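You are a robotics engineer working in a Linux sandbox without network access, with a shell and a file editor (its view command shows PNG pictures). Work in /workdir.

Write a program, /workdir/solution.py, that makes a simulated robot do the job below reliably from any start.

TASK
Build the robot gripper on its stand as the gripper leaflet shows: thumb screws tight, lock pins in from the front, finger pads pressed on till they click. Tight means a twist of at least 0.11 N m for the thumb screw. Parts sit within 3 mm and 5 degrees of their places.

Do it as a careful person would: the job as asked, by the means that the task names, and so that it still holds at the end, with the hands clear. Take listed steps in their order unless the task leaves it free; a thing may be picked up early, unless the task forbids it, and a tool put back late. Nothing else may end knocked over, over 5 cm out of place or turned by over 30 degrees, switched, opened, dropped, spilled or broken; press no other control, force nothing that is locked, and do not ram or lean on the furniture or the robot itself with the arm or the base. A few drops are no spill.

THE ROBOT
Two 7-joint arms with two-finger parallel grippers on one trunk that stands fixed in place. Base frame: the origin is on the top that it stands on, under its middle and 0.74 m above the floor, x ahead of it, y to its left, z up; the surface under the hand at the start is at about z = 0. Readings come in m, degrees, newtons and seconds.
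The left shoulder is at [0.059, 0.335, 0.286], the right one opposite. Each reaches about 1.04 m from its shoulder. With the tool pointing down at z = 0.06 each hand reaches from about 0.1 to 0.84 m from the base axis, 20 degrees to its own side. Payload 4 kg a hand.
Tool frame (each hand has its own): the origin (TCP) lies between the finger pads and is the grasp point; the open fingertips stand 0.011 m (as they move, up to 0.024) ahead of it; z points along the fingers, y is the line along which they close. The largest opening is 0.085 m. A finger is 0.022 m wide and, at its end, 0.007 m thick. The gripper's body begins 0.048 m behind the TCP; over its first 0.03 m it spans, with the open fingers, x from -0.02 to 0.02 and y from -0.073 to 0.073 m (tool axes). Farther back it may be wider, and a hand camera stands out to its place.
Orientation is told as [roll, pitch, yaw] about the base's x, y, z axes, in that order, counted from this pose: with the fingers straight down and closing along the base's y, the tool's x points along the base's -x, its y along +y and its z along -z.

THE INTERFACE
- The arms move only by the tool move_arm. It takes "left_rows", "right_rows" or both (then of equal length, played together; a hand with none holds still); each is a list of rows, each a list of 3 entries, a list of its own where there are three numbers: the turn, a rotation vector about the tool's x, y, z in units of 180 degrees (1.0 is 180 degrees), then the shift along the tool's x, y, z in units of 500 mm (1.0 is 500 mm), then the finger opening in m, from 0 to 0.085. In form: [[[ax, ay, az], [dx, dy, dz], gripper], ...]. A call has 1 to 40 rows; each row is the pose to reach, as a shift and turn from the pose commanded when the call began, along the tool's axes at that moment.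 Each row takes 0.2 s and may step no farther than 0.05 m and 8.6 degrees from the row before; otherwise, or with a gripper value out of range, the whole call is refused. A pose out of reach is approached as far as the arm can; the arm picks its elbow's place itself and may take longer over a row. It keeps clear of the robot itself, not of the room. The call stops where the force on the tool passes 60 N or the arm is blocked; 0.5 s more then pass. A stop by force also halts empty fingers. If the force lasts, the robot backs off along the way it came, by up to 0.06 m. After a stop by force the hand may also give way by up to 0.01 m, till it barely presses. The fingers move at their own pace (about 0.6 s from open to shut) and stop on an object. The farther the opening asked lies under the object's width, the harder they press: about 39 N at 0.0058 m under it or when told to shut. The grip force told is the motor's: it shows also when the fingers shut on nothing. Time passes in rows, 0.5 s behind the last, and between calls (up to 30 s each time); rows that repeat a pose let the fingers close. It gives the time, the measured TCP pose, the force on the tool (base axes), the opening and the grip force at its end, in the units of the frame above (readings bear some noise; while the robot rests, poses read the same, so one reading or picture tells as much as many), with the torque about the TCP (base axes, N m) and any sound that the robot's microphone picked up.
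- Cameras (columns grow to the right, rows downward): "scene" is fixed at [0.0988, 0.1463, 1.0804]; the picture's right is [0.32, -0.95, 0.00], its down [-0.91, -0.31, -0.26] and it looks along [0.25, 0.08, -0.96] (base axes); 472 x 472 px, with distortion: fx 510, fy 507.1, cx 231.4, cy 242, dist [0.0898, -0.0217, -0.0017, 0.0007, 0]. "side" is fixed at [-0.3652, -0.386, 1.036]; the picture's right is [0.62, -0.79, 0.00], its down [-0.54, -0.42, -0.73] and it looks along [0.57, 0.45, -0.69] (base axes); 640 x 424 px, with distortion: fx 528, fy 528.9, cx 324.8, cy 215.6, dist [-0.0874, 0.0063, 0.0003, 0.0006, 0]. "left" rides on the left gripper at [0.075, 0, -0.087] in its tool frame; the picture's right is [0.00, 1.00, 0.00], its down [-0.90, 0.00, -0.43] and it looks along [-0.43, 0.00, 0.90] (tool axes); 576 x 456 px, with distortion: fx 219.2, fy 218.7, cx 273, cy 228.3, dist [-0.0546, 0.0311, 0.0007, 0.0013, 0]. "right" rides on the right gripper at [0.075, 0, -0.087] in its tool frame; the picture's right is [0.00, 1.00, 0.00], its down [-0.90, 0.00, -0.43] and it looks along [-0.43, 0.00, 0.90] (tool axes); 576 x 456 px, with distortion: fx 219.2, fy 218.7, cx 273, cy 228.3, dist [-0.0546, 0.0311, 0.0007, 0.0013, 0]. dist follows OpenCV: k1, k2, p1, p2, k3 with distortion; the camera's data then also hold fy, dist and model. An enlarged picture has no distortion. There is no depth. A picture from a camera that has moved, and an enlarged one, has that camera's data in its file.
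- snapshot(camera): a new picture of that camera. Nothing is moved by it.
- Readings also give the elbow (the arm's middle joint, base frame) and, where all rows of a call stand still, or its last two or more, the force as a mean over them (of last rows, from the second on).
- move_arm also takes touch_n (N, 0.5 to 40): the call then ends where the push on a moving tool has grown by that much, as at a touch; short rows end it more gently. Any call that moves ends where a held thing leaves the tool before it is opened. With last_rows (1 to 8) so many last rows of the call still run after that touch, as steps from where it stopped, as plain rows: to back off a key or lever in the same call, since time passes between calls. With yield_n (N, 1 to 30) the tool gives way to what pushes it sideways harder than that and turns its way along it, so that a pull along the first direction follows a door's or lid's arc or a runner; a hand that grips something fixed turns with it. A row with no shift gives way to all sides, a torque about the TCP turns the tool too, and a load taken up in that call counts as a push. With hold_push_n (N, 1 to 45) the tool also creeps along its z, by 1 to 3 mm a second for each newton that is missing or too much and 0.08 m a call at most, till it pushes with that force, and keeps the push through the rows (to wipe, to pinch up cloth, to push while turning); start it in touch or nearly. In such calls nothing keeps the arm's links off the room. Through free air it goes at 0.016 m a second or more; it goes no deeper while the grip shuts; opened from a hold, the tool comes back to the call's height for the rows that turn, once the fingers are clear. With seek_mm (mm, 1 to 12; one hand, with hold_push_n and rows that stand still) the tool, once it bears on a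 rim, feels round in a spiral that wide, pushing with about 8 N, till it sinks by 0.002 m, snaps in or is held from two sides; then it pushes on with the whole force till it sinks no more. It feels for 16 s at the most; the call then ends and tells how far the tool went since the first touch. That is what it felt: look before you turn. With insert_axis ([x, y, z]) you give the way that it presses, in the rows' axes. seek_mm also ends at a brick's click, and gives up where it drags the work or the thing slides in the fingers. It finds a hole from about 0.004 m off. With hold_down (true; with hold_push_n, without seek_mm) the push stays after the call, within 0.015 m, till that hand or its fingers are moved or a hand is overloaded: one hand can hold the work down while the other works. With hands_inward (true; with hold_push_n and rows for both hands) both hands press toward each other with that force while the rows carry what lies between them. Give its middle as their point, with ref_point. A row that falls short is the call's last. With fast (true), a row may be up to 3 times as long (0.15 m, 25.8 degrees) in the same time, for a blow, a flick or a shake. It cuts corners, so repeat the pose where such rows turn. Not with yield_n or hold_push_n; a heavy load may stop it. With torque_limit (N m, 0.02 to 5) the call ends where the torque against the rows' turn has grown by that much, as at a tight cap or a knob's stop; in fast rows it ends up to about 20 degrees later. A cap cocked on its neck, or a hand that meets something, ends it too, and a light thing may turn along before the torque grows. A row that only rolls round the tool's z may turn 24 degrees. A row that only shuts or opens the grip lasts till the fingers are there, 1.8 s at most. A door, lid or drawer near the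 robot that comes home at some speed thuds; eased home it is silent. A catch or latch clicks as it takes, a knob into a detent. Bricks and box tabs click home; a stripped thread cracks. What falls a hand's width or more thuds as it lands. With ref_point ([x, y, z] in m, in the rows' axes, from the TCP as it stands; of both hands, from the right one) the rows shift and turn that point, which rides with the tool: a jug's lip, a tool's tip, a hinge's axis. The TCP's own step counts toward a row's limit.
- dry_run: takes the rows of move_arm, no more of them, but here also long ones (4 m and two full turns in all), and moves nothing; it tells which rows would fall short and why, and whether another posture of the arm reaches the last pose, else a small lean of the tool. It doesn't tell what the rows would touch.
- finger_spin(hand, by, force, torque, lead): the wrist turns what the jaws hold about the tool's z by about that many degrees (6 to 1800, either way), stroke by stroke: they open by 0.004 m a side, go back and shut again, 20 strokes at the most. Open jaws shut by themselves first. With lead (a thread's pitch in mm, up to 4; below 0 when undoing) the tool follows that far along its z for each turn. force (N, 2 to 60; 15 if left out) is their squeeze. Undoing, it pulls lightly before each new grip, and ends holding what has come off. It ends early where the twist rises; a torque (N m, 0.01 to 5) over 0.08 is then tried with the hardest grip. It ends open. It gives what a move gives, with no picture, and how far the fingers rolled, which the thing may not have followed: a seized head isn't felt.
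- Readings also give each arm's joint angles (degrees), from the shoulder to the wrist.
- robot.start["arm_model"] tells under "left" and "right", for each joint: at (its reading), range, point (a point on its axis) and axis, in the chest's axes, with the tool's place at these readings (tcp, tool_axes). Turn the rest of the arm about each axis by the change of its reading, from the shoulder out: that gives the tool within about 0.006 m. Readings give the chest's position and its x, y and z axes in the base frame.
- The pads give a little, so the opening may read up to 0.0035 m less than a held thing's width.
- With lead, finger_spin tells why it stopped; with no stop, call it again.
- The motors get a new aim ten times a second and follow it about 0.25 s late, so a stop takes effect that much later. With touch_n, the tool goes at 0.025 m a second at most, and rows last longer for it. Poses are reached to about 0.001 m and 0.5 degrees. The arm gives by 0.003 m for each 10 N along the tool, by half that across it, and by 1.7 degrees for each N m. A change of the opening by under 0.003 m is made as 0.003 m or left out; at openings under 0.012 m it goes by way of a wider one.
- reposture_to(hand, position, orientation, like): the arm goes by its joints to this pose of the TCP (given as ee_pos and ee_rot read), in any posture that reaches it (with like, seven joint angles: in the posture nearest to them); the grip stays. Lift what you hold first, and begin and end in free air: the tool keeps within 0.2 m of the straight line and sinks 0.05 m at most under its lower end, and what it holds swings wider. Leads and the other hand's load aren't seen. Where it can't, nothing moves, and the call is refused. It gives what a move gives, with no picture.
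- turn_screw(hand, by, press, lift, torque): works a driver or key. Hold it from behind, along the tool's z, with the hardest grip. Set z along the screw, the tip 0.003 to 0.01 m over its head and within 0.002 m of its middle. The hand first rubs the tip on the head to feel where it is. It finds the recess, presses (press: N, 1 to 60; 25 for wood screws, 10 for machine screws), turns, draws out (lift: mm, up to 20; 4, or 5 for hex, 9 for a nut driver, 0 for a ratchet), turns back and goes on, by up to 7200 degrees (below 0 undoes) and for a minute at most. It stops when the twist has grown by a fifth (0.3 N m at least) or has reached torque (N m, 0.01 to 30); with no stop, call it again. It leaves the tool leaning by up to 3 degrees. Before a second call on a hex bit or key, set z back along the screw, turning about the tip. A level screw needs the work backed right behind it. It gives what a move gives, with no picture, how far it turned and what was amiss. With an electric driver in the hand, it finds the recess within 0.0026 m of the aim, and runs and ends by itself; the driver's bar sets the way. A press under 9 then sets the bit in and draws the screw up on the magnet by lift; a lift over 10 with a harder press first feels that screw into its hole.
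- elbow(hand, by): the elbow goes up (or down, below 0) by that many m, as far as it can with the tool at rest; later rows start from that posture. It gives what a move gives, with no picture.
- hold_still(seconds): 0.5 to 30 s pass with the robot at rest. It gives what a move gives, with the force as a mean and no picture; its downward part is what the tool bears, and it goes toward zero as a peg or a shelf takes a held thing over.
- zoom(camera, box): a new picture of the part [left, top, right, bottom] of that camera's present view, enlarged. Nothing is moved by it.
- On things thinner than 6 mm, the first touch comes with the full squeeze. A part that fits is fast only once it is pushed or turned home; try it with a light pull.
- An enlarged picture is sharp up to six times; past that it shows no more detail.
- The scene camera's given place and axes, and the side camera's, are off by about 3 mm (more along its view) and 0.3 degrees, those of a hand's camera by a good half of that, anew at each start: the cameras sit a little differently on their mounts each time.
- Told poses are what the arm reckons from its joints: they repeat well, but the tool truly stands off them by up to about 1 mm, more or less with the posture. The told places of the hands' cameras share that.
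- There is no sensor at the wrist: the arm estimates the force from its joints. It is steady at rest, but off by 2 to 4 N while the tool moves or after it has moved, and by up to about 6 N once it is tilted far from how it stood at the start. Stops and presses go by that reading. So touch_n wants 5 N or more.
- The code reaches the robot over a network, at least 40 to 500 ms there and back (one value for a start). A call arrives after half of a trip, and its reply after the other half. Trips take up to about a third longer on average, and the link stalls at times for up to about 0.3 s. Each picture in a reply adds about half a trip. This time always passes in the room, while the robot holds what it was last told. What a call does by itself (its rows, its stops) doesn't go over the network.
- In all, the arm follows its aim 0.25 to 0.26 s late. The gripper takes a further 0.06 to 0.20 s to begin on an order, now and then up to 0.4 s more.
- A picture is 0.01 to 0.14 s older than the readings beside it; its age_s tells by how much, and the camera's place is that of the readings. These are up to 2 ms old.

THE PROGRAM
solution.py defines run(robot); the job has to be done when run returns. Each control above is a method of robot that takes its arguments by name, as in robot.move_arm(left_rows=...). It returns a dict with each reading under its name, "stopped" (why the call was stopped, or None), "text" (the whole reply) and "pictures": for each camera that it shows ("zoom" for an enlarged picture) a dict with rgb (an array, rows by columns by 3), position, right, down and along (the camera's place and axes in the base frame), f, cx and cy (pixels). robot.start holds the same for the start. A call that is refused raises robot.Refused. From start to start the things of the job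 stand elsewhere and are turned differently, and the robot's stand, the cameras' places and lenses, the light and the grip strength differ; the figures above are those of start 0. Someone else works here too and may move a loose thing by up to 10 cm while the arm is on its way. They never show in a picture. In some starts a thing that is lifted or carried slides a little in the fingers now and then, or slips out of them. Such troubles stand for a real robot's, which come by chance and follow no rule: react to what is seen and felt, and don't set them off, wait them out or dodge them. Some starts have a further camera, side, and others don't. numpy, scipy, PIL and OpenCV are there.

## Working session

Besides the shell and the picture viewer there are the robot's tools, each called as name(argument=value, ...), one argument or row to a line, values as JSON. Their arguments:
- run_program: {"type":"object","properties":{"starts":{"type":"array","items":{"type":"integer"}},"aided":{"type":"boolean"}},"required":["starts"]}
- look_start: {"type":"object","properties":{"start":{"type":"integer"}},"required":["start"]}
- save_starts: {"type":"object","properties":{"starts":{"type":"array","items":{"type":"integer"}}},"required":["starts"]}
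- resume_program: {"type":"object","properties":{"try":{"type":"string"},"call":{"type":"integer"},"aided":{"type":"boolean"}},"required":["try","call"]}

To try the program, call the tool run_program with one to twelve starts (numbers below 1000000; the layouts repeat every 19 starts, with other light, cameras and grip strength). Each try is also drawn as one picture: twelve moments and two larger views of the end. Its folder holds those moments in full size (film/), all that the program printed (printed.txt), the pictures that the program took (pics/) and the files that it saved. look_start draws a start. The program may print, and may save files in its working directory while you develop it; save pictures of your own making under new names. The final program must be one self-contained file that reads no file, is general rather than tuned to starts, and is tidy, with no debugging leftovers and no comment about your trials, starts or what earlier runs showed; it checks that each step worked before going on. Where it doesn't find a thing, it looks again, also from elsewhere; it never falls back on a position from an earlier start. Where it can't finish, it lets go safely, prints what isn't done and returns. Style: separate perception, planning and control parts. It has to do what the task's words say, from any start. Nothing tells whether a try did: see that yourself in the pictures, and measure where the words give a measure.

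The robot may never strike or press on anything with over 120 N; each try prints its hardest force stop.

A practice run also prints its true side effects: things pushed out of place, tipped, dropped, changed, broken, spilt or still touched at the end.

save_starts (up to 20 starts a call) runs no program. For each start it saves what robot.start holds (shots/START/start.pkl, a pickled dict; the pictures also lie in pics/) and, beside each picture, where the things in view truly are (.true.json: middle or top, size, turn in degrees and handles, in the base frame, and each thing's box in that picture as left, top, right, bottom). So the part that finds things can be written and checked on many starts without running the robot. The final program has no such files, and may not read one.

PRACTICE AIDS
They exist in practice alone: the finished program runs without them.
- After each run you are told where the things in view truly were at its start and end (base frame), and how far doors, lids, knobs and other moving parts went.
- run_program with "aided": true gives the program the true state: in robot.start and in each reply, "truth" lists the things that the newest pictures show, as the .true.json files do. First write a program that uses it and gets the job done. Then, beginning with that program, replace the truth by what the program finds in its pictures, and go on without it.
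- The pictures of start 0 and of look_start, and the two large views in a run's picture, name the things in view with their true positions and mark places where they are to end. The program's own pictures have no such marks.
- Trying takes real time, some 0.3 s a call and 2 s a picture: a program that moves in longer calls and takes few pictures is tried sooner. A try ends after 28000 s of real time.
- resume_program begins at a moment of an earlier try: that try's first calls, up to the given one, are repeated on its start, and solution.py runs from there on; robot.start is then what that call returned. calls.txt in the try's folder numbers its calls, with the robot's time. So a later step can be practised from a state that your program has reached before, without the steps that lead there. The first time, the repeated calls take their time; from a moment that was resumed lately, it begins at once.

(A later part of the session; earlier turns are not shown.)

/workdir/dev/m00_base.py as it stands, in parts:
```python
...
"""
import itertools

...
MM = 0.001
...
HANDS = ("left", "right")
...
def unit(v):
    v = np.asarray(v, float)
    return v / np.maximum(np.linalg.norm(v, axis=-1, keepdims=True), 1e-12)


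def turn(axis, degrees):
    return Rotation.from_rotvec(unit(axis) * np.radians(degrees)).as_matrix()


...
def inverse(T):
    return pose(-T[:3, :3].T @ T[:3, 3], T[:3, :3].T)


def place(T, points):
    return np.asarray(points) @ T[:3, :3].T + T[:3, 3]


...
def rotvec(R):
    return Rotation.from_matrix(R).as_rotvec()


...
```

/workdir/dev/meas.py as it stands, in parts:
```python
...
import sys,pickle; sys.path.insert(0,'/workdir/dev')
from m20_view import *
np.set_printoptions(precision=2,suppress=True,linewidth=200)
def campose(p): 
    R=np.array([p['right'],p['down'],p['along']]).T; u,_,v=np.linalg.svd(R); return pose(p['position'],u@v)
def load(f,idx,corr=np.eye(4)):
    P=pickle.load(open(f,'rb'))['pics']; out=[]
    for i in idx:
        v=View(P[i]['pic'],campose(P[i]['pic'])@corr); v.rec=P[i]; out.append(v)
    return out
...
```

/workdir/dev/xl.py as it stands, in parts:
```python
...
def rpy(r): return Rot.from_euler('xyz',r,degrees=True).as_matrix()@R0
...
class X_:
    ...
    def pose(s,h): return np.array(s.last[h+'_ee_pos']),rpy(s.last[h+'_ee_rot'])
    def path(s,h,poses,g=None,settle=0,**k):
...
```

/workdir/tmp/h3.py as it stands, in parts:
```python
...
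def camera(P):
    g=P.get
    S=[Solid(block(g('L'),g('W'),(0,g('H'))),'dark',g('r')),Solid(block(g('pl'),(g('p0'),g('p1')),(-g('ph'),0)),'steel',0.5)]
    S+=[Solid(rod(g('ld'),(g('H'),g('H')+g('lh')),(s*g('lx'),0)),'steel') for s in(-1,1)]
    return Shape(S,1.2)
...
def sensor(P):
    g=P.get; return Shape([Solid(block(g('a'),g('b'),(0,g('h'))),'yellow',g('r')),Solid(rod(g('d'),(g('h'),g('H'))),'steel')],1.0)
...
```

View /workdir/tmp/b.png

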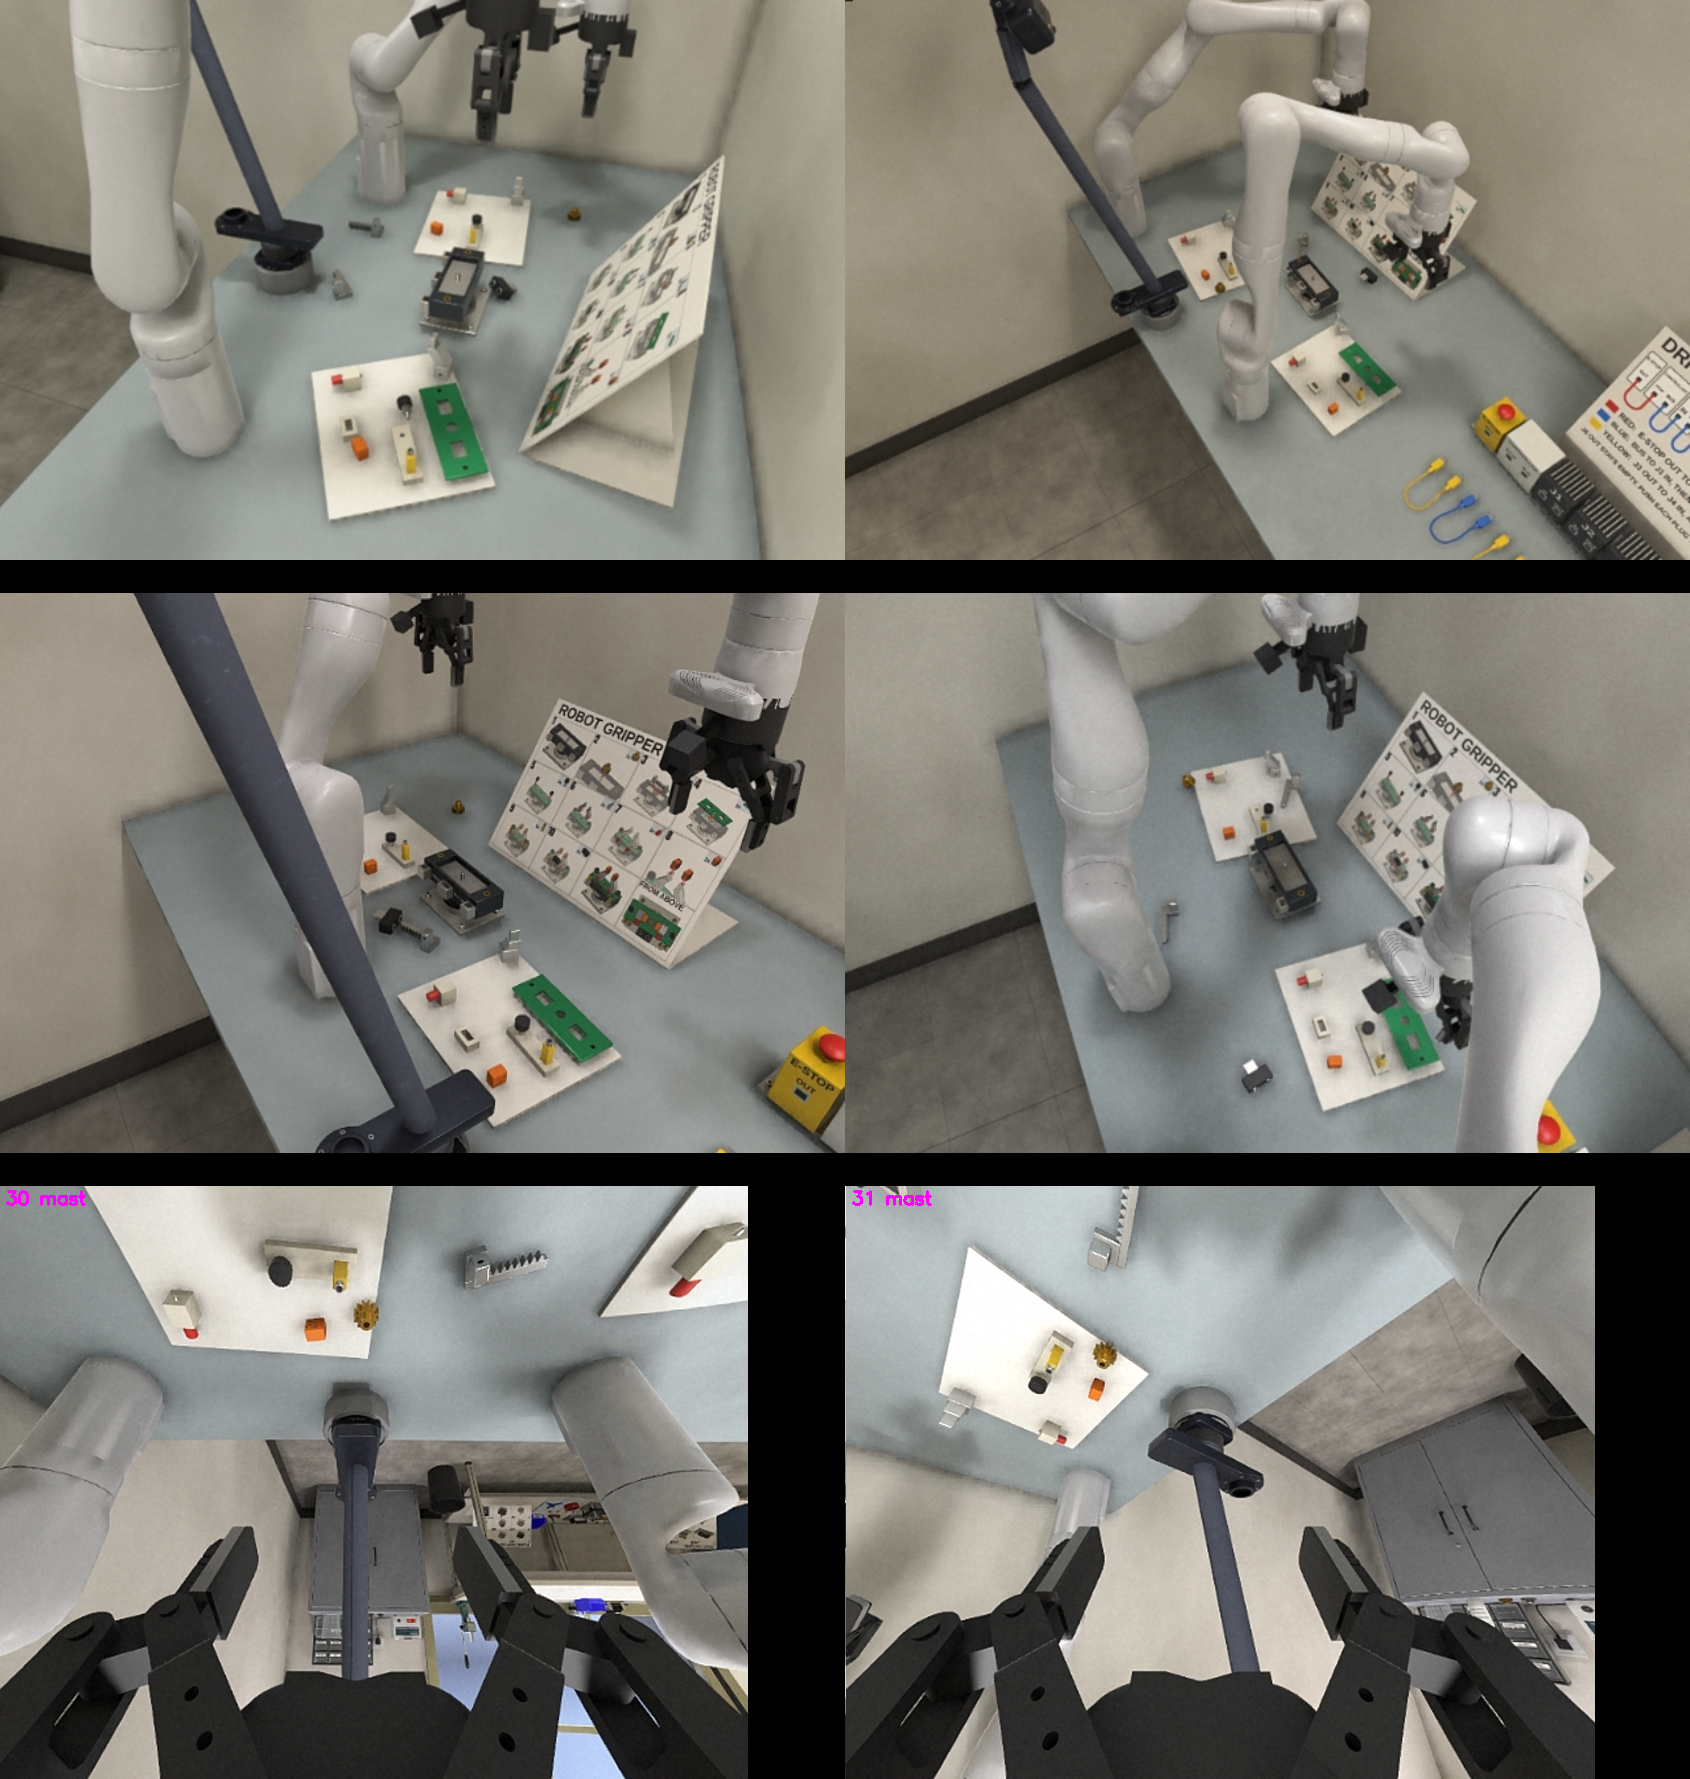

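```bash
cd /workdir; cp dev/m10_solid.py dev/old_solid.py; cp dev/m20_view.py dev/old_view.py; sed -i 's/from m10_solid/from old_solid/' dev/old_view.py; sed -i 's/from m20_view/from old_view/' dev/meas.py
cat > dev/m10_solid.py <<'E'
from m00_base import *
# ---8<---
# ============================================================================
# Shapes
# ============================================================================

PAINTS = ("steel", "white", "dark", "red", "orange", "yellow", "brass", "green")


def block(x, y, z):
    """Corners of a box; a single number is a size centred on zero."""
    spans = [(-s / 2, s / 2) if np.isscalar(s) else s for s in (x, y, z)]
    return np.array(list(itertools.product(*spans)), float)


def lathe(*rings, at=(0, 0), sides=24):
    """Corners of a round body about z from its rings, each (diameter, z)."""
    a = np.arange(sides) * 2 * np.pi / sides
    return np.vstack([np.c_[at[0] + d / 2 * np.cos(a), at[1] + d / 2 * np.sin(a), np.full(sides, z)]
                      for d, z in rings])


def rod(diameter, z, at=(0, 0)):
    return lathe((diameter, z[0]), (diameter, z[1]), at=at)


def cross_rod(diameter, y, at):
    """Corners of a cylinder along y, at a place given as (x, z)."""
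    return rod(diameter, y, at)[:, [0, 2, 1]]


def directions(count):
    """Directions spread evenly over the sphere."""
    n = np.arange(count) + 0.5
    z, a = 1 - 2 * n / count, n * np.pi * (3 - np.sqrt(5))
    return np.c_[np.sqrt(1 - z * z) * np.cos(a), np.sqrt(1 - z * z) * np.sin(a), z]


class Solid:
    """A convex body from corners in mm; with the paint "hole" it cuts the bodies listed before it."""

    def __init__(self, corners, paint, rounding=0.0):
        self.corners, self.paint, self.rounding = np.array(corners, float) * MM, paint, rounding * MM
        hull = ConvexHull(self.corners)
        self.planes = hull.equations[np.unique(hull.equations.round(5), axis=0, return_index=True)[1]]
        self.triangles, self.normals = self.corners[hull.simplices], hull.equations[:, :3]
        self.neighbours = hull.neighbors

    def depth(self, points):
        """How far points lie inside the solid (below zero: outside)."""
        return -(points @ self.planes[:, :3].T + self.planes[:, 3]).max(-1)

    def ridges(self, spacing):
        """Points along the edges, with direction, both faces' normals and the length each stands for."""
        face, corner = np.nonzero((self.neighbours > np.arange(len(self.normals))[:, None])
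                                  & (np.einsum("fi,fki->fk", self.normals, self.normals[self.neighbours]) < 0.9999))
        a, b = (self.triangles[face, (corner + k) % 3] for k in (1, 2))
        length = np.linalg.norm(b - a, axis=1)
        count = np.maximum(1, np.round(length / spacing - 0.01)).astype(int)
        share = np.concatenate([(np.arange(n) + 0.5) / n for n in count])[:, None]
        n = np.repeat(np.arange(len(face)), count)
        return np.c_[a[n] + (b - a)[n] * share, unit(b - a)[n], self.normals[face][n],
                     self.normals[self.neighbours[face, corner]][n], (length / count)[n]]

    def skin(self, spacing):
        """Points spread over the faces, with their normals."""
        a, b, c = self.triangles.swapaxes(0, 1)
        area = np.linalg.norm(np.cross(b - a, c - a), axis=1) / 2
        steps = np.arange(max(2, int(area.sum() / spacing ** 2))) + 0.5
        face = np.searchsorted(np.cumsum(area), steps / len(steps) * area.sum())
        u, v = np.sqrt(steps * 0.7548777 % 1)[:, None], (steps * 0.5698403 % 1)[:, None]
        return a[face] * (1 - u) + (b[face] * (1 - v) + c[face] * v) * u, self.normals[face]

    def crossing(self, starts, rays, grow):
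        """Where along rays (0 at their starts, 1 at their ends) they enter and leave the solid."""
        height = starts @ self.planes[:, :3].T + self.planes[:, 3] - grow
        slope = rays @ self.planes[:, :3].T
        at = -height / np.where(np.abs(slope) < 1e-12, 1e-12, slope)
        return (np.where(slope <= -1e-12, at, 0).max(1, initial=0),
                np.where(slope > -1e-12, at, 1).min(1, initial=1))


class Shape:
    """A rigid thing made of solids and holes, with the edges and paints that a camera sees of it."""

    SIGHTS = directions(400)
    EDGE_MARKS, PAINT_MARKS = 72, 24

    def __init__(self, pieces, spacing=1.2):
        self.pieces, self.spacing = pieces, spacing * MM
        self.solids = [s for s in pieces if s.paint != "hole"]
        self.corners = np.vstack([s.corners for s in self.solids])
        self.middle = (self.corners.min(0) + self.corners.max(0)) / 2
        self.radius = np.linalg.norm(self.corners - self.middle, axis=1).max()
        self._marks = {}

    def filled(self, points, margin=0.0):
        inside = np.zeros(points.shape[:-1], bool)
        for piece in self.pieces:
            within = piece.depth(points) > (margin if piece.paint == "hole" else -margin)
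            inside = inside & ~within if piece.paint == "hole" else inside | within
        return inside

    @functools.cached_property
    def edges(self):
        """Rows of: point, direction, two normals, length, rounding, is smooth, can be a contour."""
        rows = []
        a = (np.arange(8) + 0.5)[:, None, None] * np.pi / 4
        for piece in self.pieces:
            e = piece.ridges(self.spacing)
            ring = np.cos(a) * e[:, 6:9] + np.sin(a) * np.cross(e[:, 3:6], e[:, 6:9])
            share = self.filled(e[:, :3] + 0.1 * MM * ring).sum(0)
            smooth = np.sum(e[:, 6:9] * e[:, 9:12], 1) > 0.9
            outer = (share > 0) & (share < 4)
            inlay = piece.paint != "hole" and not any(
                s is not piece and s.paint == piece.paint and (s.depth(piece.corners) > -0.1 * MM).any()
                for s in self.solids)
            keep = np.where(smooth, (share > 0) & (share <= 4) & (piece.paint != "hole"),
                            (share > 0) & (share < 8) & ((share != 4) | inlay))
            rows.append(np.c_[e, np.where(outer, piece.rounding, 0), smooth, outer | smooth][keep])
        return np.vstack(rows)

    @functools.cached_property
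    def skin(self):
        """Rows of: a point on the surface, its normal and its paint."""
        rows = []
        for solid in self.solids:
            points, normals = solid.skin(self.radius / 12)
            bare = self.filled(points - 0.1 * MM * normals) & ~self.filled(points + 0.1 * MM * normals)
            rows.append(np.c_[points, normals, np.full(len(points), PAINTS.index(solid.paint))][bare])
        return np.vstack(rows)

    def hides(self, points, eye):
        """Which points the shape hides from an eye; both are in the shape's frame."""
        rays = eye - points
        nearest = np.clip(np.sum((self.middle - points) * rays, 1) / np.sum(rays * rays, 1), 0, 1)
        near = np.linalg.norm(points + nearest[:, None] * rays - self.middle, axis=1) < self.radius
        hidden = np.zeros(len(points), bool)
        if near.any():
            starts, rays, gaps = points[near], rays[near], []
            for piece in reversed(self.pieces):
                if piece.paint == "hole":
                    gaps.append(piece.crossing(starts, rays, 0.05 * MM))
                    continue
                enter, leave = piece.crossing(starts, rays, -0.05 * MM)
                blocked = enter < leave
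                for begin, end in gaps:
                    blocked &= (begin > enter) | (end < leave)
                hidden[near] |= blocked
        return hidden

    def edges_facing(self, eye):
        """The numbers of the edge points that an eye sees."""
        rays = eye - self.edges[:, :3]
        first, second = (np.sum(self.edges[:, k:k + 3] * rays, 1) > 0 for k in (6, 9))
        chosen = np.flatnonzero((first != second) | (self.edges[:, 14] == 0))
        return chosen[~self.hides(self.edges[chosen, :3], eye)]

    def outline(self, eye, chosen):
        """Where those edges appear to the eye, with their directions and weights."""
        e = self.edges[chosen]
        point, along, first, second, rounding = e[:, :3], e[:, 3:6], e[:, 6:9], e[:, 9:12], e[:, 13:14]
        ray, out = unit(eye - point), unit(first + second)
        contour = (np.sum(first * ray, 1) * np.sum(second * ray, 1) < 0) & (e[:, 15] > 0)
        across = np.cross(along, ray)
        rim = unit(across) * np.sign(np.sum(across * out, 1))[:, None]
        core = point - rounding * (first + second) / (1 + np.sum(first * second, 1))[:, None]
        weight = e[:, 12] / MM * np.linalg.norm(across, axis=1) * np.where(contour, 1.0, 0.4)
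        return core + rounding * np.where(contour[:, None], rim, out), along, weight

    def marks(self, sights):
        """For each line of sight a fixed number of edge and paint points: rows of point, direction, paint."""
        nearest = np.argmax(sights @ self.SIGHTS.T, -1)
        for n in set(nearest) - set(self._marks):
            eye = self.middle + self.SIGHTS[n] * 0.4
            points, along, weight = self.outline(eye, self.edges_facing(eye))
            skin = self.skin[~self.hides(self.skin[:, :3], eye)]
            shown = np.abs(skin[:, 3:6] @ self.SIGHTS[n])
            self._marks[n] = np.vstack([
                np.c_[points, along, -np.ones(len(points))][sample_evenly(weight, self.EDGE_MARKS)],
                skin[sample_evenly(shown, self.PAINT_MARKS)]]).astype(np.float32)
        return np.array([self._marks[n] for n in nearest])


def sample_evenly(weights, count):
    return np.searchsorted(np.cumsum(weights), (np.arange(count) + 0.5) / count * weights.sum())
E
sed -i 's/^import itertools/import functools\nimport itertools/' dev/m00_base.py
cat > dev/m11_parts.py <<'E'
from m10_solid import *
# ---8<---
def housing_shape():
    """The housing on its stand: origin in the middle of its top, x to the right, y to the back."""
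    pieces = [Solid(block(148, 54, (-33.3, 0)), "dark", 1.4),
              Solid(block(101, 44.6, (-11.8, 0)), "hole"),
              Solid(block(100.9, 44.5, (-12.5, -11.75)), "steel"),
              Solid(lathe((5.9, -12), (5.9, -0.3), (4.3, 0.5)), "steel"),
              Solid(block(120, 90, (-70, -62.3)), "steel", 1.0),
              Solid(block(25.4, (-40.6, -27), (-28.6, -9.8)), "steel", 0.4),
              Solid(block(18.5, (-37.25, -28.65), (-26.5, -9.8)), "hole")]
    for x in (-1, 1):
        pieces += [Solid(rod(10.6, (-3, 0), (64 * x, 0)), "brass"),
                   Solid(rod(5.6, (-12, 0), (64 * x, 0)), "hole"),
                   Solid(block(19.5, (-41.45, -27), (-28.6, -9.8)) + 62 * x * X, "steel", 0.4),
                   Solid(block(12.6, (-38.2, -27.6), (-26, -9.8)) + 62 * x * X, "hole")]
    return Shape(pieces, 2.2)


def board_shape():
    """A parts board with the block for its pin and the bar for its screw and sensor."""
    return Shape([Solid(block(240, 200, (0, 8)), "white", 0.8),
                  Solid(block(22, 24, (8, 36)) + [-75, -53, 0], "white", 0.6),
                  Solid(block((19, 97), (-14, 6), (8, 20)), "white", 0.6)], 3.0)


def cradle_shape():
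    """What the cover's board has besides: the cover's rails and an empty socket."""
    return Shape([Solid(block((-30, 105), (35, 85), (8, 16)), "white"),
                  Solid(block(28, 18, (8, 26)) + [5, -65, 0], "white")], 3.0)


def leaflet_shape():
    """The leaflet's sheet: origin in the middle of its foot, y to the back."""
    return Shape([Solid(block(420, (0, 2), (0, 297)) @ turn(X, -27).T, "white")], 6.0)


def pinion_shape():
    tooth = np.array([(r, side * width / 2, z) for r, width in ((9.3, 3.0), (11.5, 3.3), (13.7, 1.1))
                      for side in (-1, 1) for z in (0, 11)])
    return Shape([Solid(rod(19.3, (0, 11)), "brass"),
                  *[Solid(tooth @ turn(Z, a).T, "brass") for a in range(0, 360, 30)],
                  Solid(lathe((14, 11), (14, 23.3), (12.6, 24)), "brass"),
                  Solid(rod(6.4, (0, 24)), "hole")])


def rack_shape():
    """A rack: origin under its post, the bar along x."""
    tooth = np.array([(side * width / 2, y, z) for width, y in ((5.2, -14.6), (1.3, -10.3))
                      for side in (-1, 1) for z in (0, 11.5)])
    return Shape([Solid(block((-8.9, 62.9), (-21.7, -14.6), (0, 11.5)), "steel", 0.3),
                  Solid(block((-8.9, 8.9), (-14.6, 7.9), (0, 11.5)), "steel", 0.3),
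                  *[Solid(tooth + (13 + 2 * np.pi * n) * X, "steel") for n in range(8)],
                  Solid(block(11.9, 15.9, (11.5, 35.8)), "steel", 0.8),
                  Solid(cross_rod(5.4, (-7.95, 7.95), (0, 26.7)), "hole")])


def cover_shape():
    pieces = [Solid(block(148, 54, (0, 4.8)), "green", 1.0), Solid(rod(14.35, (0, 4.8)), "hole")]
    for x in (-1, 1):
        pieces += [Solid(rod(6.4, (0, 4.8), (64 * x, 0)), "hole"),
                   Solid(block((22.65 * x, 47.3 * x), 16.6, (0, 4.8)), "hole")]
    return Shape(pieces, 2.0)


def screw_shape():
    return Shape([Solid(rod(5.8, (0, 11)), "steel"), Solid(rod(11, (11, 22.3)), "steel"),
                  Solid(lathe((18, 22.3), (19.9, 23.3), (19.9, 34), (18, 35)), "dark")], 1.0)


def finger_shape():
    """A finger: origin under its socket, cranked toward x."""
    shank = np.vstack([block(19.6, 18.8, (24.3, 24.4)), block((8.4, 21.5), 18.8, (45, 50.2))])
    return Shape([Solid(block(22, 25.8, (0, 24.4)), "steel", 1.8), Solid(shank, "steel", 0.5),
                  Solid(block((11, 18.9), 13.9, (50.2, 68.3)), "steel", 1.4),
                  Solid(block(12.5, 16.5, (0, 19)), "hole"),
                  Solid(cross_rod(5.4, (-12.9, 12.9), (0, 9.5)), "hole")])


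def pin_shape():
    """A lock pin: origin under its head, which is up."""
    return Shape([Solid(lathe((2.5, -27), (5, -24), (5, 0)), "steel"),
                  Solid(lathe((10.8, 0), (12.8, 1), (12.8, 14.6), (11.9, 15.65), (9.8, 16.1)), "red")], 1.0)


def pad_shape():
    return Shape([Solid(block(14.7, 20.9, (0, 22)), "orange", 1.8), Solid(block(8, 14, (0, 18)), "hole")], 1.0)


def sensor_shape():
    return Shape([Solid(block(12, 10, (0, 40)), "yellow", 1.2), Solid(rod(7.5, (40, 49)), "steel")], 1.0)


def camera_shape():
    """The wrist camera: origin under its body, the plug toward y."""
    return Shape([Solid(block(43.7, 20.4, (0, 21.5)), "dark", 1.8),
                  Solid(block(17.9, (1, 9), (-16, 0)), "steel", 0.5),
                  *[Solid(rod(12, (21.5, 22.3), (x, 0)), "steel") for x in (-11, 11)]])


def fingertip(opening):
    """How far the fingertips stand ahead of the TCP."""
    return np.sqrt(0.0575 ** 2 - (opening / 2 - 0.0057) ** 2) - 0.033


def pad_solids(opening):
    """The hand's two pads, in the tool's frame."""
    half, tip, a = opening / 2 / MM, fingertip(opening) / MM, np.radians(np.arange(0, 91, 15))
    rim = [(x * (6 + 5 * np.cos(t)), tip - 5 + 5 * np.sin(t)) for x in (-1, 1) for t in a]
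    rim += [(-11, tip - 37.4), (11, tip - 37.4)]
    return [Solid([(x, side * (half + y), z) for x, z in rim for y in (0, 6.65)], "dark") for side in (-1, 1)]


def linkage_solids(opening):
    """The backs of the pads and the links that carry them."""
    half, tip = opening / 2 / MM, fingertip(opening) / MM
    joint, pivot = np.array([half + 7.5, tip - 44.5]), np.array([13.2, -77.5])
    swing = np.arctan2(*(joint - pivot)) - np.arctan2(37, 44)
    crank = np.array([30.6, -83.5]) + 31.7 * np.array([np.cos(swing + 0.12), -np.sin(swing + 0.12)])
    knuckle = joint + [18, -6.5]
    a = np.radians(np.arange(0, 360, 45))

    def link(*ends):
        return np.array([(x, y + 6.3 * np.cos(t), z + 6.3 * np.sin(t))
                         for (y, z), wide in ends for x in (-wide, wide) for t in a])

    bodies = [block(14.5, (half + 6.65, half + 13.4), (tip - 45, tip - 6.3)), link((joint, 14.5), (pivot, 19.5)),
              link((joint, 8), (knuckle, 8)), link((knuckle, 14.5), (crank, 14.5))]
    return [Solid(body * [1, side, 1], "dark") for body in bodies for side in (-1, 1)]


def palm_solids():
    """The rigid parts of the hand: palm, body, a box, the camera and its pod."""
    return [Solid(np.vstack([block(34, 40, (-50, -49)), block(36, 84, (-92, -82))]), "dark"),
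            Solid(lathe((76, -92), (80, -150), (86, -200), sides=12), "dark"),
            Solid(block((-62, -35), 36, (-113, -72)), "dark"),
            Solid(block((35, 95), 28, (-120, -88)), "dark"),
            Solid(block((35, 86), 92, (-172, -132)), "steel")]


@functools.lru_cache(maxsize=64)
def _hand_shape(tenths):
    opening = tenths * MM / 10
    return Shape(pad_solids(opening) + linkage_solids(opening) + palm_solids()[:2])


def hand_shape(opening):
    """What a hand's camera sees of that hand."""
    return _hand_shape(round(opening / MM * 10))
E
cat > dev/m20_view.py <<'E'
from m11_parts import *
# ---8<---
# ============================================================================
# Perception
# ============================================================================


def saturate(contrast):
    """An edge's contrast, in units of the picture's grain, as a strength from 0 to 1."""
    cube = contrast * contrast * contrast
    return cube / (cube + 3.0 ** 3)


class View:
    """An undistorted picture with the pose of its camera (x right, y down, z along)."""

    def __init__(self, picture, camera, blockers=()):
        self.camera, self.eye, self.blockers = camera, camera[:3, 3], list(blockers)
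        self.f, self.centre = picture["f"], np.array([picture["cx"], picture["cy"]], float)
        self.size = np.array(picture["rgb"].shape[1::-1])
        tone = cv2.GaussianBlur(np.sqrt(picture["rgb"].astype(np.float32) + 12) * 3200, (0, 0), 0.8)
        fine = tone - cv2.GaussianBlur(tone, (0, 0), 1.5)
        self.tone, self.grain = tone.astype(np.uint16), max(50.0, 1.5 * float(np.median(np.abs(fine[::3, ::3]))))
        self.paints = self._paints(cv2.GaussianBlur(picture["rgb"], (0, 0), 0.8))

    @staticmethod
    def _paints(rgb):
        """For each pixel, one bit for each paint that it may show."""
        hue, pure, bright = cv2.split(cv2.cvtColor(rgb.astype(np.float32) / 255, cv2.COLOR_RGB2HSV))
        usual = np.percentile(bright[::4, ::4], 70)
        vivid = (pure > 0.42) & (bright > 0.22 * usual)
        may_be = {"steel": ~vivid, "white": (pure < 0.3) & (bright > 0.6 * usual),
                  "dark": ~vivid & (bright < 0.62 * usual),
                  "red": vivid & ((hue > 335) | (hue < 11)), "orange": vivid & (hue > 9) & (hue < 35),
                  "yellow": vivid & (hue > 36) & (hue < 66),
                  "brass": (pure > 0.3) & (bright > 0.22 * usual) & (hue > 28) & (hue < 66),
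                  "green": (pure > 0.3) & (bright > 0.22 * usual) & (hue > 105) & (hue < 172)}
        return sum(may_be[paint].astype(np.uint8) << n for n, paint in enumerate(PAINTS))

    def project(self, points):
        """Pixels and depths of points."""
        p = (points - self.eye) @ self.camera[:3, :3]
        depth = np.maximum(p[..., 2], 1e-3)
        return self.centre + self.f * p[..., :2] / depth[..., None], depth

    def on_level(self, pixels, z=0.0):
        """The points at a height that pixels show."""
        p = (np.asarray(pixels, float) - self.centre) / self.f
        rays = np.concatenate([p, np.ones_like(p[..., :1])], -1) @ self.camera[:3, :3].T
        return self.eye + rays * ((z - self.eye[2]) / np.minimum(rays[..., 2:], -0.2))

    def shows(self, points, border=4):
        pixels, depth = self.project(points)
        return (depth > 0.02) & (pixels > border).all(-1) & (pixels < self.size - 1 - border).all(-1)

    def open_to(self, points, others=()):
        """Which points are in the picture and hidden by none of the (shape, pose) pairs."""
        seen = self.shows(points)
        for shape, T in [*self.blockers, *others]:
            back = inverse(T)
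            seen[seen] = ~shape.hides(place(back, points[seen]), place(back, self.eye))
        return seen

    def painted(self, points, paints):
        """Which points show the paints (numbers in PAINTS) that they should."""
        pixels = np.clip(self.project(points)[0].round(), 0, self.size - 1).astype(int)
        return (self.paints[pixels[:, 1], pixels[:, 0]] >> paints.astype(np.uint8)) & 1

    def _contrasts(self, pixels, normals, span):
        """The contrast of crisp edges that lie along the given ones, at each pixel's step across them."""
        offsets = np.arange(-span - 6, span + 7)[:, None]
        lines = [cv2.remap(self.tone, ((pixels + side * normals[:, ::-1] * [1, -1])[:, None]
                                       + offsets * normals[:, None]).astype(np.float32),
                           None, cv2.INTER_LINEAR, borderMode=cv2.BORDER_REPLICATE).astype(np.float32)
                 for side in (-2, 0, 2)]
        profile = (lines[0] + lines[1] + lines[2]) / 3
        slope = (profile[:, 2:] - profile[:, :-2]) / 2
        crisp = slope[:, 4:-4] - 0.3 * (slope[:, :-8] + slope[:, 8:])
        askew = (lines[2] - lines[0])[:, 5:-5] * 0.4
        across, crisp, askew = (np.einsum("nkc,nkc->nk", g, g) for g in (slope[:, 4:-4], crisp, askew))
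        return np.sqrt(np.maximum(np.minimum(across, crisp) - askew, 0)) / self.grain

    def matches(self, points, along, reach):
        """For edge points: the picture's edges beside them, as offsets in m and contrasts.

        Also gives, for each point, the way in space along which those offsets count.
        """
        pixels, depth = self.project(points)
        normals = unit(self.project(points + MM * along)[0] - pixels)[:, ::-1] * [-1, 1]
        span = int(np.clip(np.ceil(reach * self.f / np.median(depth)), 3, 60))
        contrasts = self._contrasts(pixels, normals, span)
        before, here, after = contrasts[:, :-2], contrasts[:, 1:-1], contrasts[:, 2:]
        peak = (here > before) & (here >= after)
        fine = np.where(peak, (before - after) / np.minimum(2 * (before - 2 * here + after), -1e-6), 0)
        offsets = (np.arange(-span, span + 1) + fine) * (depth / self.f)[:, None]
        lean = np.sum(normals * (pixels - self.centre), 1) / self.f
        return offsets, np.where(peak, here, 0), np.c_[normals, -lean] @ self.camera[:3, :3].T


class Sighting:
    """A shape's pose as pictures give it, and how well they bear it out (0 to 1)."""

    def __init__(self, T, edges=0.0, paint=0.0, seen=0.0):
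        self.pose, self.edges, self.paint, self.seen = T, edges, paint, seen
        self.score = edges * min(1.0, 0.15 + paint) * min(1.0, 0.3 + seen)


def fit(shape, T, views, spread, frame=None, others=(), reach=2 * MM):
    """Moves a shape from a guessed pose till its edges lie on those of the pictures.

    spread tells how far the guess may be off: in mm along and in degrees about the axes of
    frame (by default the base's, at the shape's middle). The search begins as wide as reach.
    """
    frame = pose(place(T, shape.middle)) if frame is None else frame
    pivot, axes, guess = frame[:3, 3], frame[:3, :3], T
    stiffness = np.r_[np.array(spread[:3]) * MM, np.radians(spread[3:]), np.full(3 * len(views), 0.15 * MM)] ** -2.0
    change, chosen = np.zeros(len(stiffness)), [None] * len(views)
    pixel = [max(0.25 * MM, np.linalg.norm(pivot - view.eye) / view.f) for view in views]
    for step, width in enumerate(np.r_[reach, np.geomspace(reach, 0.25 * MM, 9), 0.25 * MM]):
        normal, pull, agreed, total, whole = np.diag(stiffness), -stiffness * change, 0.0, 1e-9, 1e-9
        for n, view in enumerate(views):
            eye, own = place(inverse(T), view.eye), slice(6 + 3 * n, 9 + 3 * n)
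            if step % 3 == 0:
                facing = shape.edges_facing(eye)
                chosen[n] = facing[view.open_to(place(T, shape.edges[facing, :3]), others)], len(facing)
            if len(chosen[n][0]) < 6:
                continue
            points, along, weight = shape.outline(eye, chosen[n][0])
            points, sigma = place(T, points), max(width, pixel[n])
            offsets, contrast, way = view.matches(points + change[own], along @ T[:3, :3].T, 2.6 * sigma)
            strength = saturate(contrast)
            vote = strength * np.sqrt(contrast) * np.exp(-0.5 * (offsets / sigma) ** 2)
            votes = vote.sum(1) + 1e-9
            trust = 0.5 * weight * votes / (votes + 0.7) / (0.3 * MM + sigma) ** 2
            J = np.zeros((len(points), len(change)))
            J[:, :3], J[:, 3:6], J[:, own] = way @ axes, np.cross(points - pivot - axes @ change[:3], way) @ axes, way
            normal += J.T @ (J * trust[:, None])
            pull += J.T @ (trust * (vote * offsets).sum(1) / votes)
            agreed += weight @ (strength * np.exp(-0.5 * (offsets / (1.3 * sigma)) ** 2)).max(1)
            total += weight.sum()
            whole = max(whole, len(points) / chosen[n][1])
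        change += np.linalg.solve(normal, pull) * (1.3 if width > 0.4 * MM else 1.0)
        spin = Rotation.from_rotvec(axes @ change[3:6]).as_matrix()
        T = pose(pivot + axes @ change[:3] + spin @ (guess[:3, 3] - pivot), spin @ guess[:3, :3])
    return Sighting(T, agreed / total, paint_agreement(shape, T, views, others), whole)


def paint_agreement(shape, T, views, others=()):
    """The share of the shape's visible surface that shows its paint."""
    found = [np.zeros(1)]
    for view in views:
        marks = shape.marks(unit(place(inverse(T), view.eye) - shape.middle)[None])[0, shape.EDGE_MARKS:]
        points = place(T, marks[:, :3])
        seen = view.open_to(points, others)
        found.append(view.painted(points[seen], marks[seen, 6]))
    return float(np.concatenate(found).mean())


def fit_from_many(shape, guesses, views, spread, frame=None, others=(), reach=2 * MM, enough=0.6):
    """The best fit from several guesses, tried in order till one is good enough."""
    best = Sighting(guesses[0])
    for guess in guesses:
        found = fit(shape, guess, views, spread, frame, others, reach)
        best = found if found.score > best.score else best
        if best.score > enough:
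            break
    return best


def camera_correction(picture, camera, tool, opening):
    """Where a hand's camera truly is, seen from where it is told to be, by a picture of the open pads."""
    view, pads = View(picture, camera), Shape(pad_solids(opening), 1.0)
    guesses = [tool @ pose(np.array(offset) * MM) for offset in
               sorted(itertools.product((-3, 0, 3), (-3, 0, 3), (0,)), key=np.linalg.norm)]
    found = fit_from_many(pads, guesses, [view], (2, 2, 2, 0.1, 0.1, 0.2), camera, reach=2.5 * MM, enough=0.55)
    return inverse(camera) @ tool @ inverse(found.pose) @ camera if found.score > 0.35 else None
E
cat > tmp/c1.py <<'E'
import os; os.environ['OPENBLAS_NUM_THREADS']='1'
import sys,time,pickle; sys.path.insert(0,'/workdir/dev')
from m20_view import *
import m20_view
from xl import rpy
from meas import campose
np.set_printoptions(precision=2,suppress=True,linewidth=200)
def undist(p,box=(120,190,430,435)):
    K=np.array([[p['f'],0,p['cx']],[0,p['fy'],p['cy']],[0,0,1]]); s=576/(box[2]-box[0]); f=p['f']*s
    K2=np.array([[f,0,(p['cx']-box[0])*s],[0,f,(p['cy']-box[1])*s],[0,0,1]])
    m=cv2.initUndistortRectifyMap(K,np.array(p['dist']),None,K2,(576,456),cv2.CV_32FC1)
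    return dict(rgb=cv2.remap(p['rgb'],*m,cv2.INTER_CUBIC),f=f,cx=K2[0,2],cy=K2[1,2])
f0=m20_view.fit_from_many
def ff(*a,**k):
    r=f0(*a,**k); print('%.2f'%r.score,end=' '); return r
m20_view.fit_from_many=ff
A=[]
for s in range(19):
    d=pickle.load(open(f'shots/{s}/start.pkl','rb'))
    for h in HANDS:
        p=d['pictures'][h]; cam=campose(p); tool=pose(d[h+'_ee_pos'],rpy(d[h+'_ee_rot'])); t=time.time()
        C=camera_correction(undist(p),cam,tool,d[h+'_width'])
        if C is None: print(s,h,'fail'); continue
        a=(inverse(tool)@cam)[:3,3]*1000; b=(inverse(tool)@cam@C)[:3,3]*1000; A.append(np.r_[a,b,b-a])
        print(s,h,a,b,b-a,np.degrees(rotvec(C[:3,:3])),round(time.time()-t,2))
A=np.array(A); print(A.mean(0),A.std(0))
E
python tmp/c1.py
```

```text
0.75 0 left [ 73.4    0.63 -87.4 ] [ 73.53  -0.3  -87.9 ] [ 0.13 -0.93 -0.5 ] [-0.    0.01  0.07] 0.11
0.75 0 right [ 76.1  -1.3 -87.6] [ 75.21  -1.49 -87.78] [-0.89 -0.19 -0.18] [-0.01 -0.01  0.01] 0.1
0.64 1 left [ 73.2  -0.1 -87.3] [ 74.31   0.45 -87.  ] [1.11 0.55 0.3 ] [ 0.02  0.01 -0.  ] 0.09
0.76 1 right [ 76.3  -0.7 -87.8] [ 76.45   0.1  -88.53] [ 0.15  0.8  -0.73] [-0.    0.02  0.06] 0.09
0.61 2 left [ 74.1   0.5 -87.4] [ 78.24  -0.48 -88.93] [ 4.14 -0.98 -1.53] [ 0.   -0.01 -0.08] 0.09
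0.63 2 right [ 76.05  -0.93 -87.73] [ 77.03   2.38 -86.79] [0.98 3.31 0.94] [ 0.01  0.02 -0.03] 0.09
0.54 3 left [ 73.25   0.9  -87.43] [ 75.62  -0.34 -87.62] [ 2.37 -1.24 -0.2 ] [0.   0.02 0.02] 0.47
0.62 3 right [ 76.1  -1.1 -87.7] [ 77.11  -0.14 -89.93] [ 1.01  0.96 -2.23] [ 0.   -0.01 -0.13] 0.09
0.69 4 left [ 74.6   -1.35 -87.4 ] [ 76.61   0.94 -86.91] [2.01 2.29 0.5 ] [ 0.02  0.02 -0.05] 0.09
0.73 4 right [ 76.04   0.71 -87.73] [ 75.02   1.53 -86.52] [-1.02  0.82  1.22] [0.   0.01 0.03] 0.09
0.69 5 left [ 73.8  -1.7 -87.6] [ 73.86   2.43 -86.38] [0.06 4.13 1.22] [ 0.01  0.03 -0.17] 0.09
0.68 5 right [ 76.5   0.7 -87.6] [ 72.62   1.96 -85.76] [-3.88  1.26  1.84] [ 0.    0.01 -0.04] 0.09
0.67 6 left [ 75.75   1.4  -87.33] [ 76.19  -0.3  -89.55] [ 0.44 -1.7  -2.21] [-0.   -0.01  0.  ] 0.09
0.65 6 right [ 74.25  -0.52 -87.87] [ 73.56  -0.01 -85.11] [-0.7   0.52  2.76] [ 0.01 -0.01 -0.11] 0.09
0.71 7 left [ 74.7    1.75 -87.26] [ 74.2    0.83 -88.45] [-0.5  -0.92 -1.19] [ 0.   -0.   -0.05] 0.09
0.79 7 right [ 74.6   -1.55 -87.6 ] [ 75.6   -0.39 -91.88] [ 1.    1.15 -4.28] [-0.    0.02  0.05] 0.09
0.76 8 left [ 73.95  -0.57 -87.23] [ 71.36   1.36 -85.58] [-2.59  1.93  1.65] [-0.    0.03  0.06] 0.09
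0.71 8 right [ 76.1    0.09 -87.2 ] [ 74.14   0.6  -86.  ] [-1.96  0.52  1.2 ] [0.   0.01 0.09] 0.09
0.67 9 left [ 75.8   -1.37 -87.2 ] [ 74.43   1.12 -87.31] [-1.37  2.49 -0.11] [0.   0.03 0.03] 0.09
0.75 9 right [ 74.8    1.22 -87.6 ] [ 75.37   0.72 -87.47] [ 0.56 -0.49  0.13] [0.   0.01 0.11] 0.09
0.72 10 left [ 76.9   0.1 -87.4] [ 74.67   0.08 -86.  ] [-2.23 -0.02  1.4 ] [0.   0.02 0.05] 0.09
0.73 10 right [ 74.     0.63 -87.4 ] [ 73.27   0.17 -89.32] [-0.73 -0.45 -1.92] [-0.01  0.01  0.06] 0.09
0.59 11 left [ 73.7    1.42 -87.3 ] [ 74.56  -1.26 -87.94] [ 0.86 -2.68 -0.64] [0.01 0.   0.07] 0.09
0.67 11 right [ 75.8  -1.3 -87.5] [ 73.95  -0.84 -83.85] [-1.85  0.46  3.65] [ 0.01 -0.01 -0.04] 0.09
0.79 12 left [ 74.05   0.32 -87.27] [ 75.72   2.12 -84.88] [1.66 1.8  2.39] [ 0.02  0.03 -0.03] 0.09
0.78 12 right [ 75.8  -0.7 -87.6] [ 75.45   0.21 -91.1 ] [-0.35  0.91 -3.5 ] [-0.01  0.01  0.08] 0.09
0.72 13 left [ 76.35  -0.28 -87.23] [ 73.39  -0.56 -86.91] [-2.96 -0.28  0.33] [0.   0.02 0.04] 0.09
0.71 13 right [ 74.3    1.01 -87.4 ] [ 75.9    1.45 -88.48] [ 1.6   0.45 -1.09] [ 0.01  0.02 -0.02] 0.09
0.79 14 left [ 76.6  -0.2 -87.3] [ 74.32   3.03 -88.69] [-2.28  3.23 -1.39] [-0.01  0.01 -0.24] 0.09
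0.78 14 right [ 74.35   0.8  -87.23] [ 75.9    0.65 -86.68] [ 1.56 -0.15  0.55] [0.01 0.01 0.01] 0.09
0.56 15 left [ 76.15   0.33 -87.53] [ 74.64   0.54 -88.38] [-1.51  0.21 -0.84] [-0.01 -0.   -0.02] 0.09
0.74 15 right [ 74.1   0.4 -87.6] [ 76.27   1.29 -90.65] [ 2.17  0.89 -3.05] [0.   0.01 0.02] 0.09
0.63 16 left [ 73.7    1.03 -87.4 ] [ 73.67   0.09 -85.35] [-0.03 -0.93  2.05] [0.01 0.01 0.02] 0.09
0.72 16 right [ 75.4  -1.3 -87.3] [ 71.93   0.77 -85.71] [-3.47  2.07  1.59] [0.   0.02 0.06] 0.09
0.72 17 left [ 74.6   -1.58 -87.3 ] [ 76.92  -1.14 -88.21] [ 2.33  0.43 -0.91] [ 0.02  0.01 -0.03] 0.09
0.76 17 right [ 76.     1.19 -87.6 ] [ 74.64   1.3  -87.82] [-1.35  0.11 -0.23] [-0.    0.01  0.  ] 0.09
0.57 18 left [ 74.2    1.53 -87.4 ] [ 75.41   2.13 -87.4 ] [ 1.21  0.6  -0.  ] [0.01 0.03 0.07] 0.09
0.63 18 right [ 75.2   -0.97 -87.6 ] [ 72.32  -0.19 -84.59] [-2.88  0.77  3.01] [ 0.    0.   -0.04] 0.09
[ 75.02  -0.02 -87.46  74.83   0.55 -87.46  -0.19   0.57  -0.  ] [1.07 1.02 0.18 1.5  1.08 1.79 1.83 1.39 1.77]
```

```bash
cd /workdir; cat > tmp/c2.py <<'E'
exec(open('tmp/c1.py').read().split('A=[]')[0])
for f,idx in(('runs/004_start9/x.pkl',[1,2,4,5]),('runs/006_start9/x.pkl',[0,1,2,3,4,5,6]),('runs/006_start28/x.pkl',[2,17,30,0,11])):
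    D=pickle.load(open(f,'rb'))['pics']
    for i in idx:
        p=D[i]['pic']; cam=campose(p); tool=pose(*D[i]['pose'])
        C=camera_correction(undist(p) if 'dist' in p else p,cam,tool,0.0852)
        a=(inverse(tool)@cam)[:3,3]*1000
        if C is None: print('fail',a); continue
        b=(inverse(tool)@cam@C)[:3,3]*1000
        print(f[5:16],i,D[i]['hand'],'dist' in p,a,b,'cam frame',C[:3,3]*1000,np.degrees(rotvec(C[:3,:3])),'mount rot',Rotation.from_matrix((inverse(tool)@cam)[:3,:3]).as_euler('xyz',degrees=True),p['f'],p['cx'],p['cy'],p['rgb'].shape)
E
python tmp/c2.py
```

```text
0.64 004_start9/ 1 left True [ 75.85  -1.45 -87.43] [ 74.23   0.8  -87.35] cam frame [2.25 1.43 0.77] [-0.    0.03  0.03] mount rot [-25.44   0.05  89.92] 219.2 273.0 228.3 (456, 576, 3)
0.74 004_start9/ 2 right True [ 74.9    1.47 -87.8 ] [ 75.3    0.9  -87.36] cam frame [-0.57 -0.55  0.23] [0.01 0.02 0.16] mount rot [-25.52  -0.09  89.95] 219.2 273.0 228.3 (456, 576, 3)
0.05 fail [ 74.55   1.32 -87.73]
0.40 004_start9/ 5 right False [ 75.08   0.71 -87.87] [ 75.31   0.61 -87.74] cam frame [-0.09 -0.26  0.01] [0.   0.   0.08] mount rot [-25.37   0.01  89.95] 489.7 287.8 343.5 (454, 576, 3)
0.59 006_start9/ 0 right False [ 74.7    1.1  -87.69] [ 75.5    0.64 -87.46] cam frame [-0.46 -0.82 -0.14] [0.   0.   0.07] mount rot [-25.52   0.    89.96] 595.0 290.1 267.4 (454, 576, 3)
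0.61 006_start9/ 1 right False [ 75.99   0.25 -88.11] [ 75.49   0.65 -87.56] cam frame [0.4  0.22 0.71] [0.   0.01 0.05] mount rot [-25.48   0.    89.99] 591.5 291.5 265.8 (454, 576, 3)
0.62 006_start9/ 2 right False [ 75.83   0.75 -88.01] [ 75.55   0.68 -87.48] cam frame [-0.08  0.02  0.59] [0.   0.   0.08] mount rot [-25.52  -0.03  89.96] 591.5 288.5 265.8 (454, 576, 3)
0.57 006_start9/ 3 right False [ 73.76  -0.01 -87.04] [ 75.34   0.72 -87.58] cam frame [ 0.73 -1.19 -1.16] [0.   0.01 0.07] mount rot [-25.42  -0.05  89.98] 595.0 292.8 264.7 (454, 576, 3)
0.00 fail [ 75.1    1.18 -87.7 ]
0.00 fail [ 76.05   0.15 -87.53]
0.00 fail [ 75.04  -0.92 -87.73]
0.81 006_start28 2 right False [ 75.76   1.31 -87.77] [ 75.33  -0.07 -86.88] cam frame [-1.38  0.    0.99] [ 0.01 -0.01 -0.01] mount rot [-25.55   0.04  90.  ] 376.5 291.5 97.7 (454, 576, 3)
0.76 006_start28 17 right True [ 73.77   0.79 -86.94] [ 75.2   0.2 -86.8] cam frame [-0.58 -1.35 -0.49] [0.01 0.   0.05] mount rot [-25.54  -0.09  89.98] 219.2 273.0 228.3 (456, 576, 3)
0.40 006_start28 30 right True [ 75.9   -0.56 -88.44] [ 74.99   0.19 -87.07] cam frame [0.75 0.24 1.63] [ 0.01 -0.02  0.  ] mount rot [-25.4    0.03  90.06] 219.2 273.0 228.3 (456, 576, 3)
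0.91 006_start28 0 left False [ 74.6   -1.92 -87.18] [ 73.51  -0.27 -85.04] cam frame [1.66 0.06 2.4 ] [ 0.    0.01 -0.04] mount rot [-25.56   0.    90.07] 459.9 290.9 216.2 (454, 576, 3)
0.91 006_start28 11 left False [ 74.6   -1.92 -87.18] [ 73.51  -0.26 -85.04] cam frame [1.66 0.06 2.4 ] [ 0.    0.01 -0.03] mount rot [-25.56   0.    90.07] 459.9 290.9 216.2 (454, 576, 3)
```

```bash
cd /workdir; cat > tmp/c3.py <<'E'
exec(open('tmp/c1.py').read().split('A=[]')[0])
M=pose([.075,0,-.0874],Rotation.from_euler('xyz',[-25.5,0,90],degrees=True).as_matrix())
for f in('runs/004_start9/x.pkl','runs/006_start9/x.pkl','runs/006_start28/x.pkl'):
    D=pickle.load(open(f,'rb'))['pics']
    for i,d in enumerate(D):
        if d['pose'] is None or (i>14 and '28' not in f and i%3) or ('28' in f and i not in(0,2,6,17,30,31)): continue
        cam=campose(d['pic']); tool=pose(*d['pose']); n=tool@M
        print(f[5:16],i,d['hand'],tool[:3,3],Rotation.from_matrix(tool[:3,:3]@TOOL_DOWN).as_euler('xyz',degrees=True).round(),(cam[:3,3]-n[:3,3])*1000,np.degrees(rotvec(cam[:3,:3]@n[:3,:3].T)))
print(D[2]['pic']['right'],D[2]['pic']['position'])
E
python tmp/c3.py
```

```text
004_start9/ 1 left [0.42 0.35 0.33] [-0. -0. -0.] [-0.85 -1.45  0.03] [0.05 0.06 0.08]
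004_start9/ 2 right [ 0.43 -0.4   0.31] [ 0.  0. -0.] [0.1  1.47 0.4 ] [-0.09 -0.02  0.05]Traceback (most recent call last):
  File "/workdir/tmp/c3.py", line 6, in <module>
    if d['pose'] is None or (i>14 and '28' not in f and i%3) or ('28' in f and i not in(0,2,6,17,30,31)): continue
       ~^^^^^^^^
KeyError: 'pose'
```

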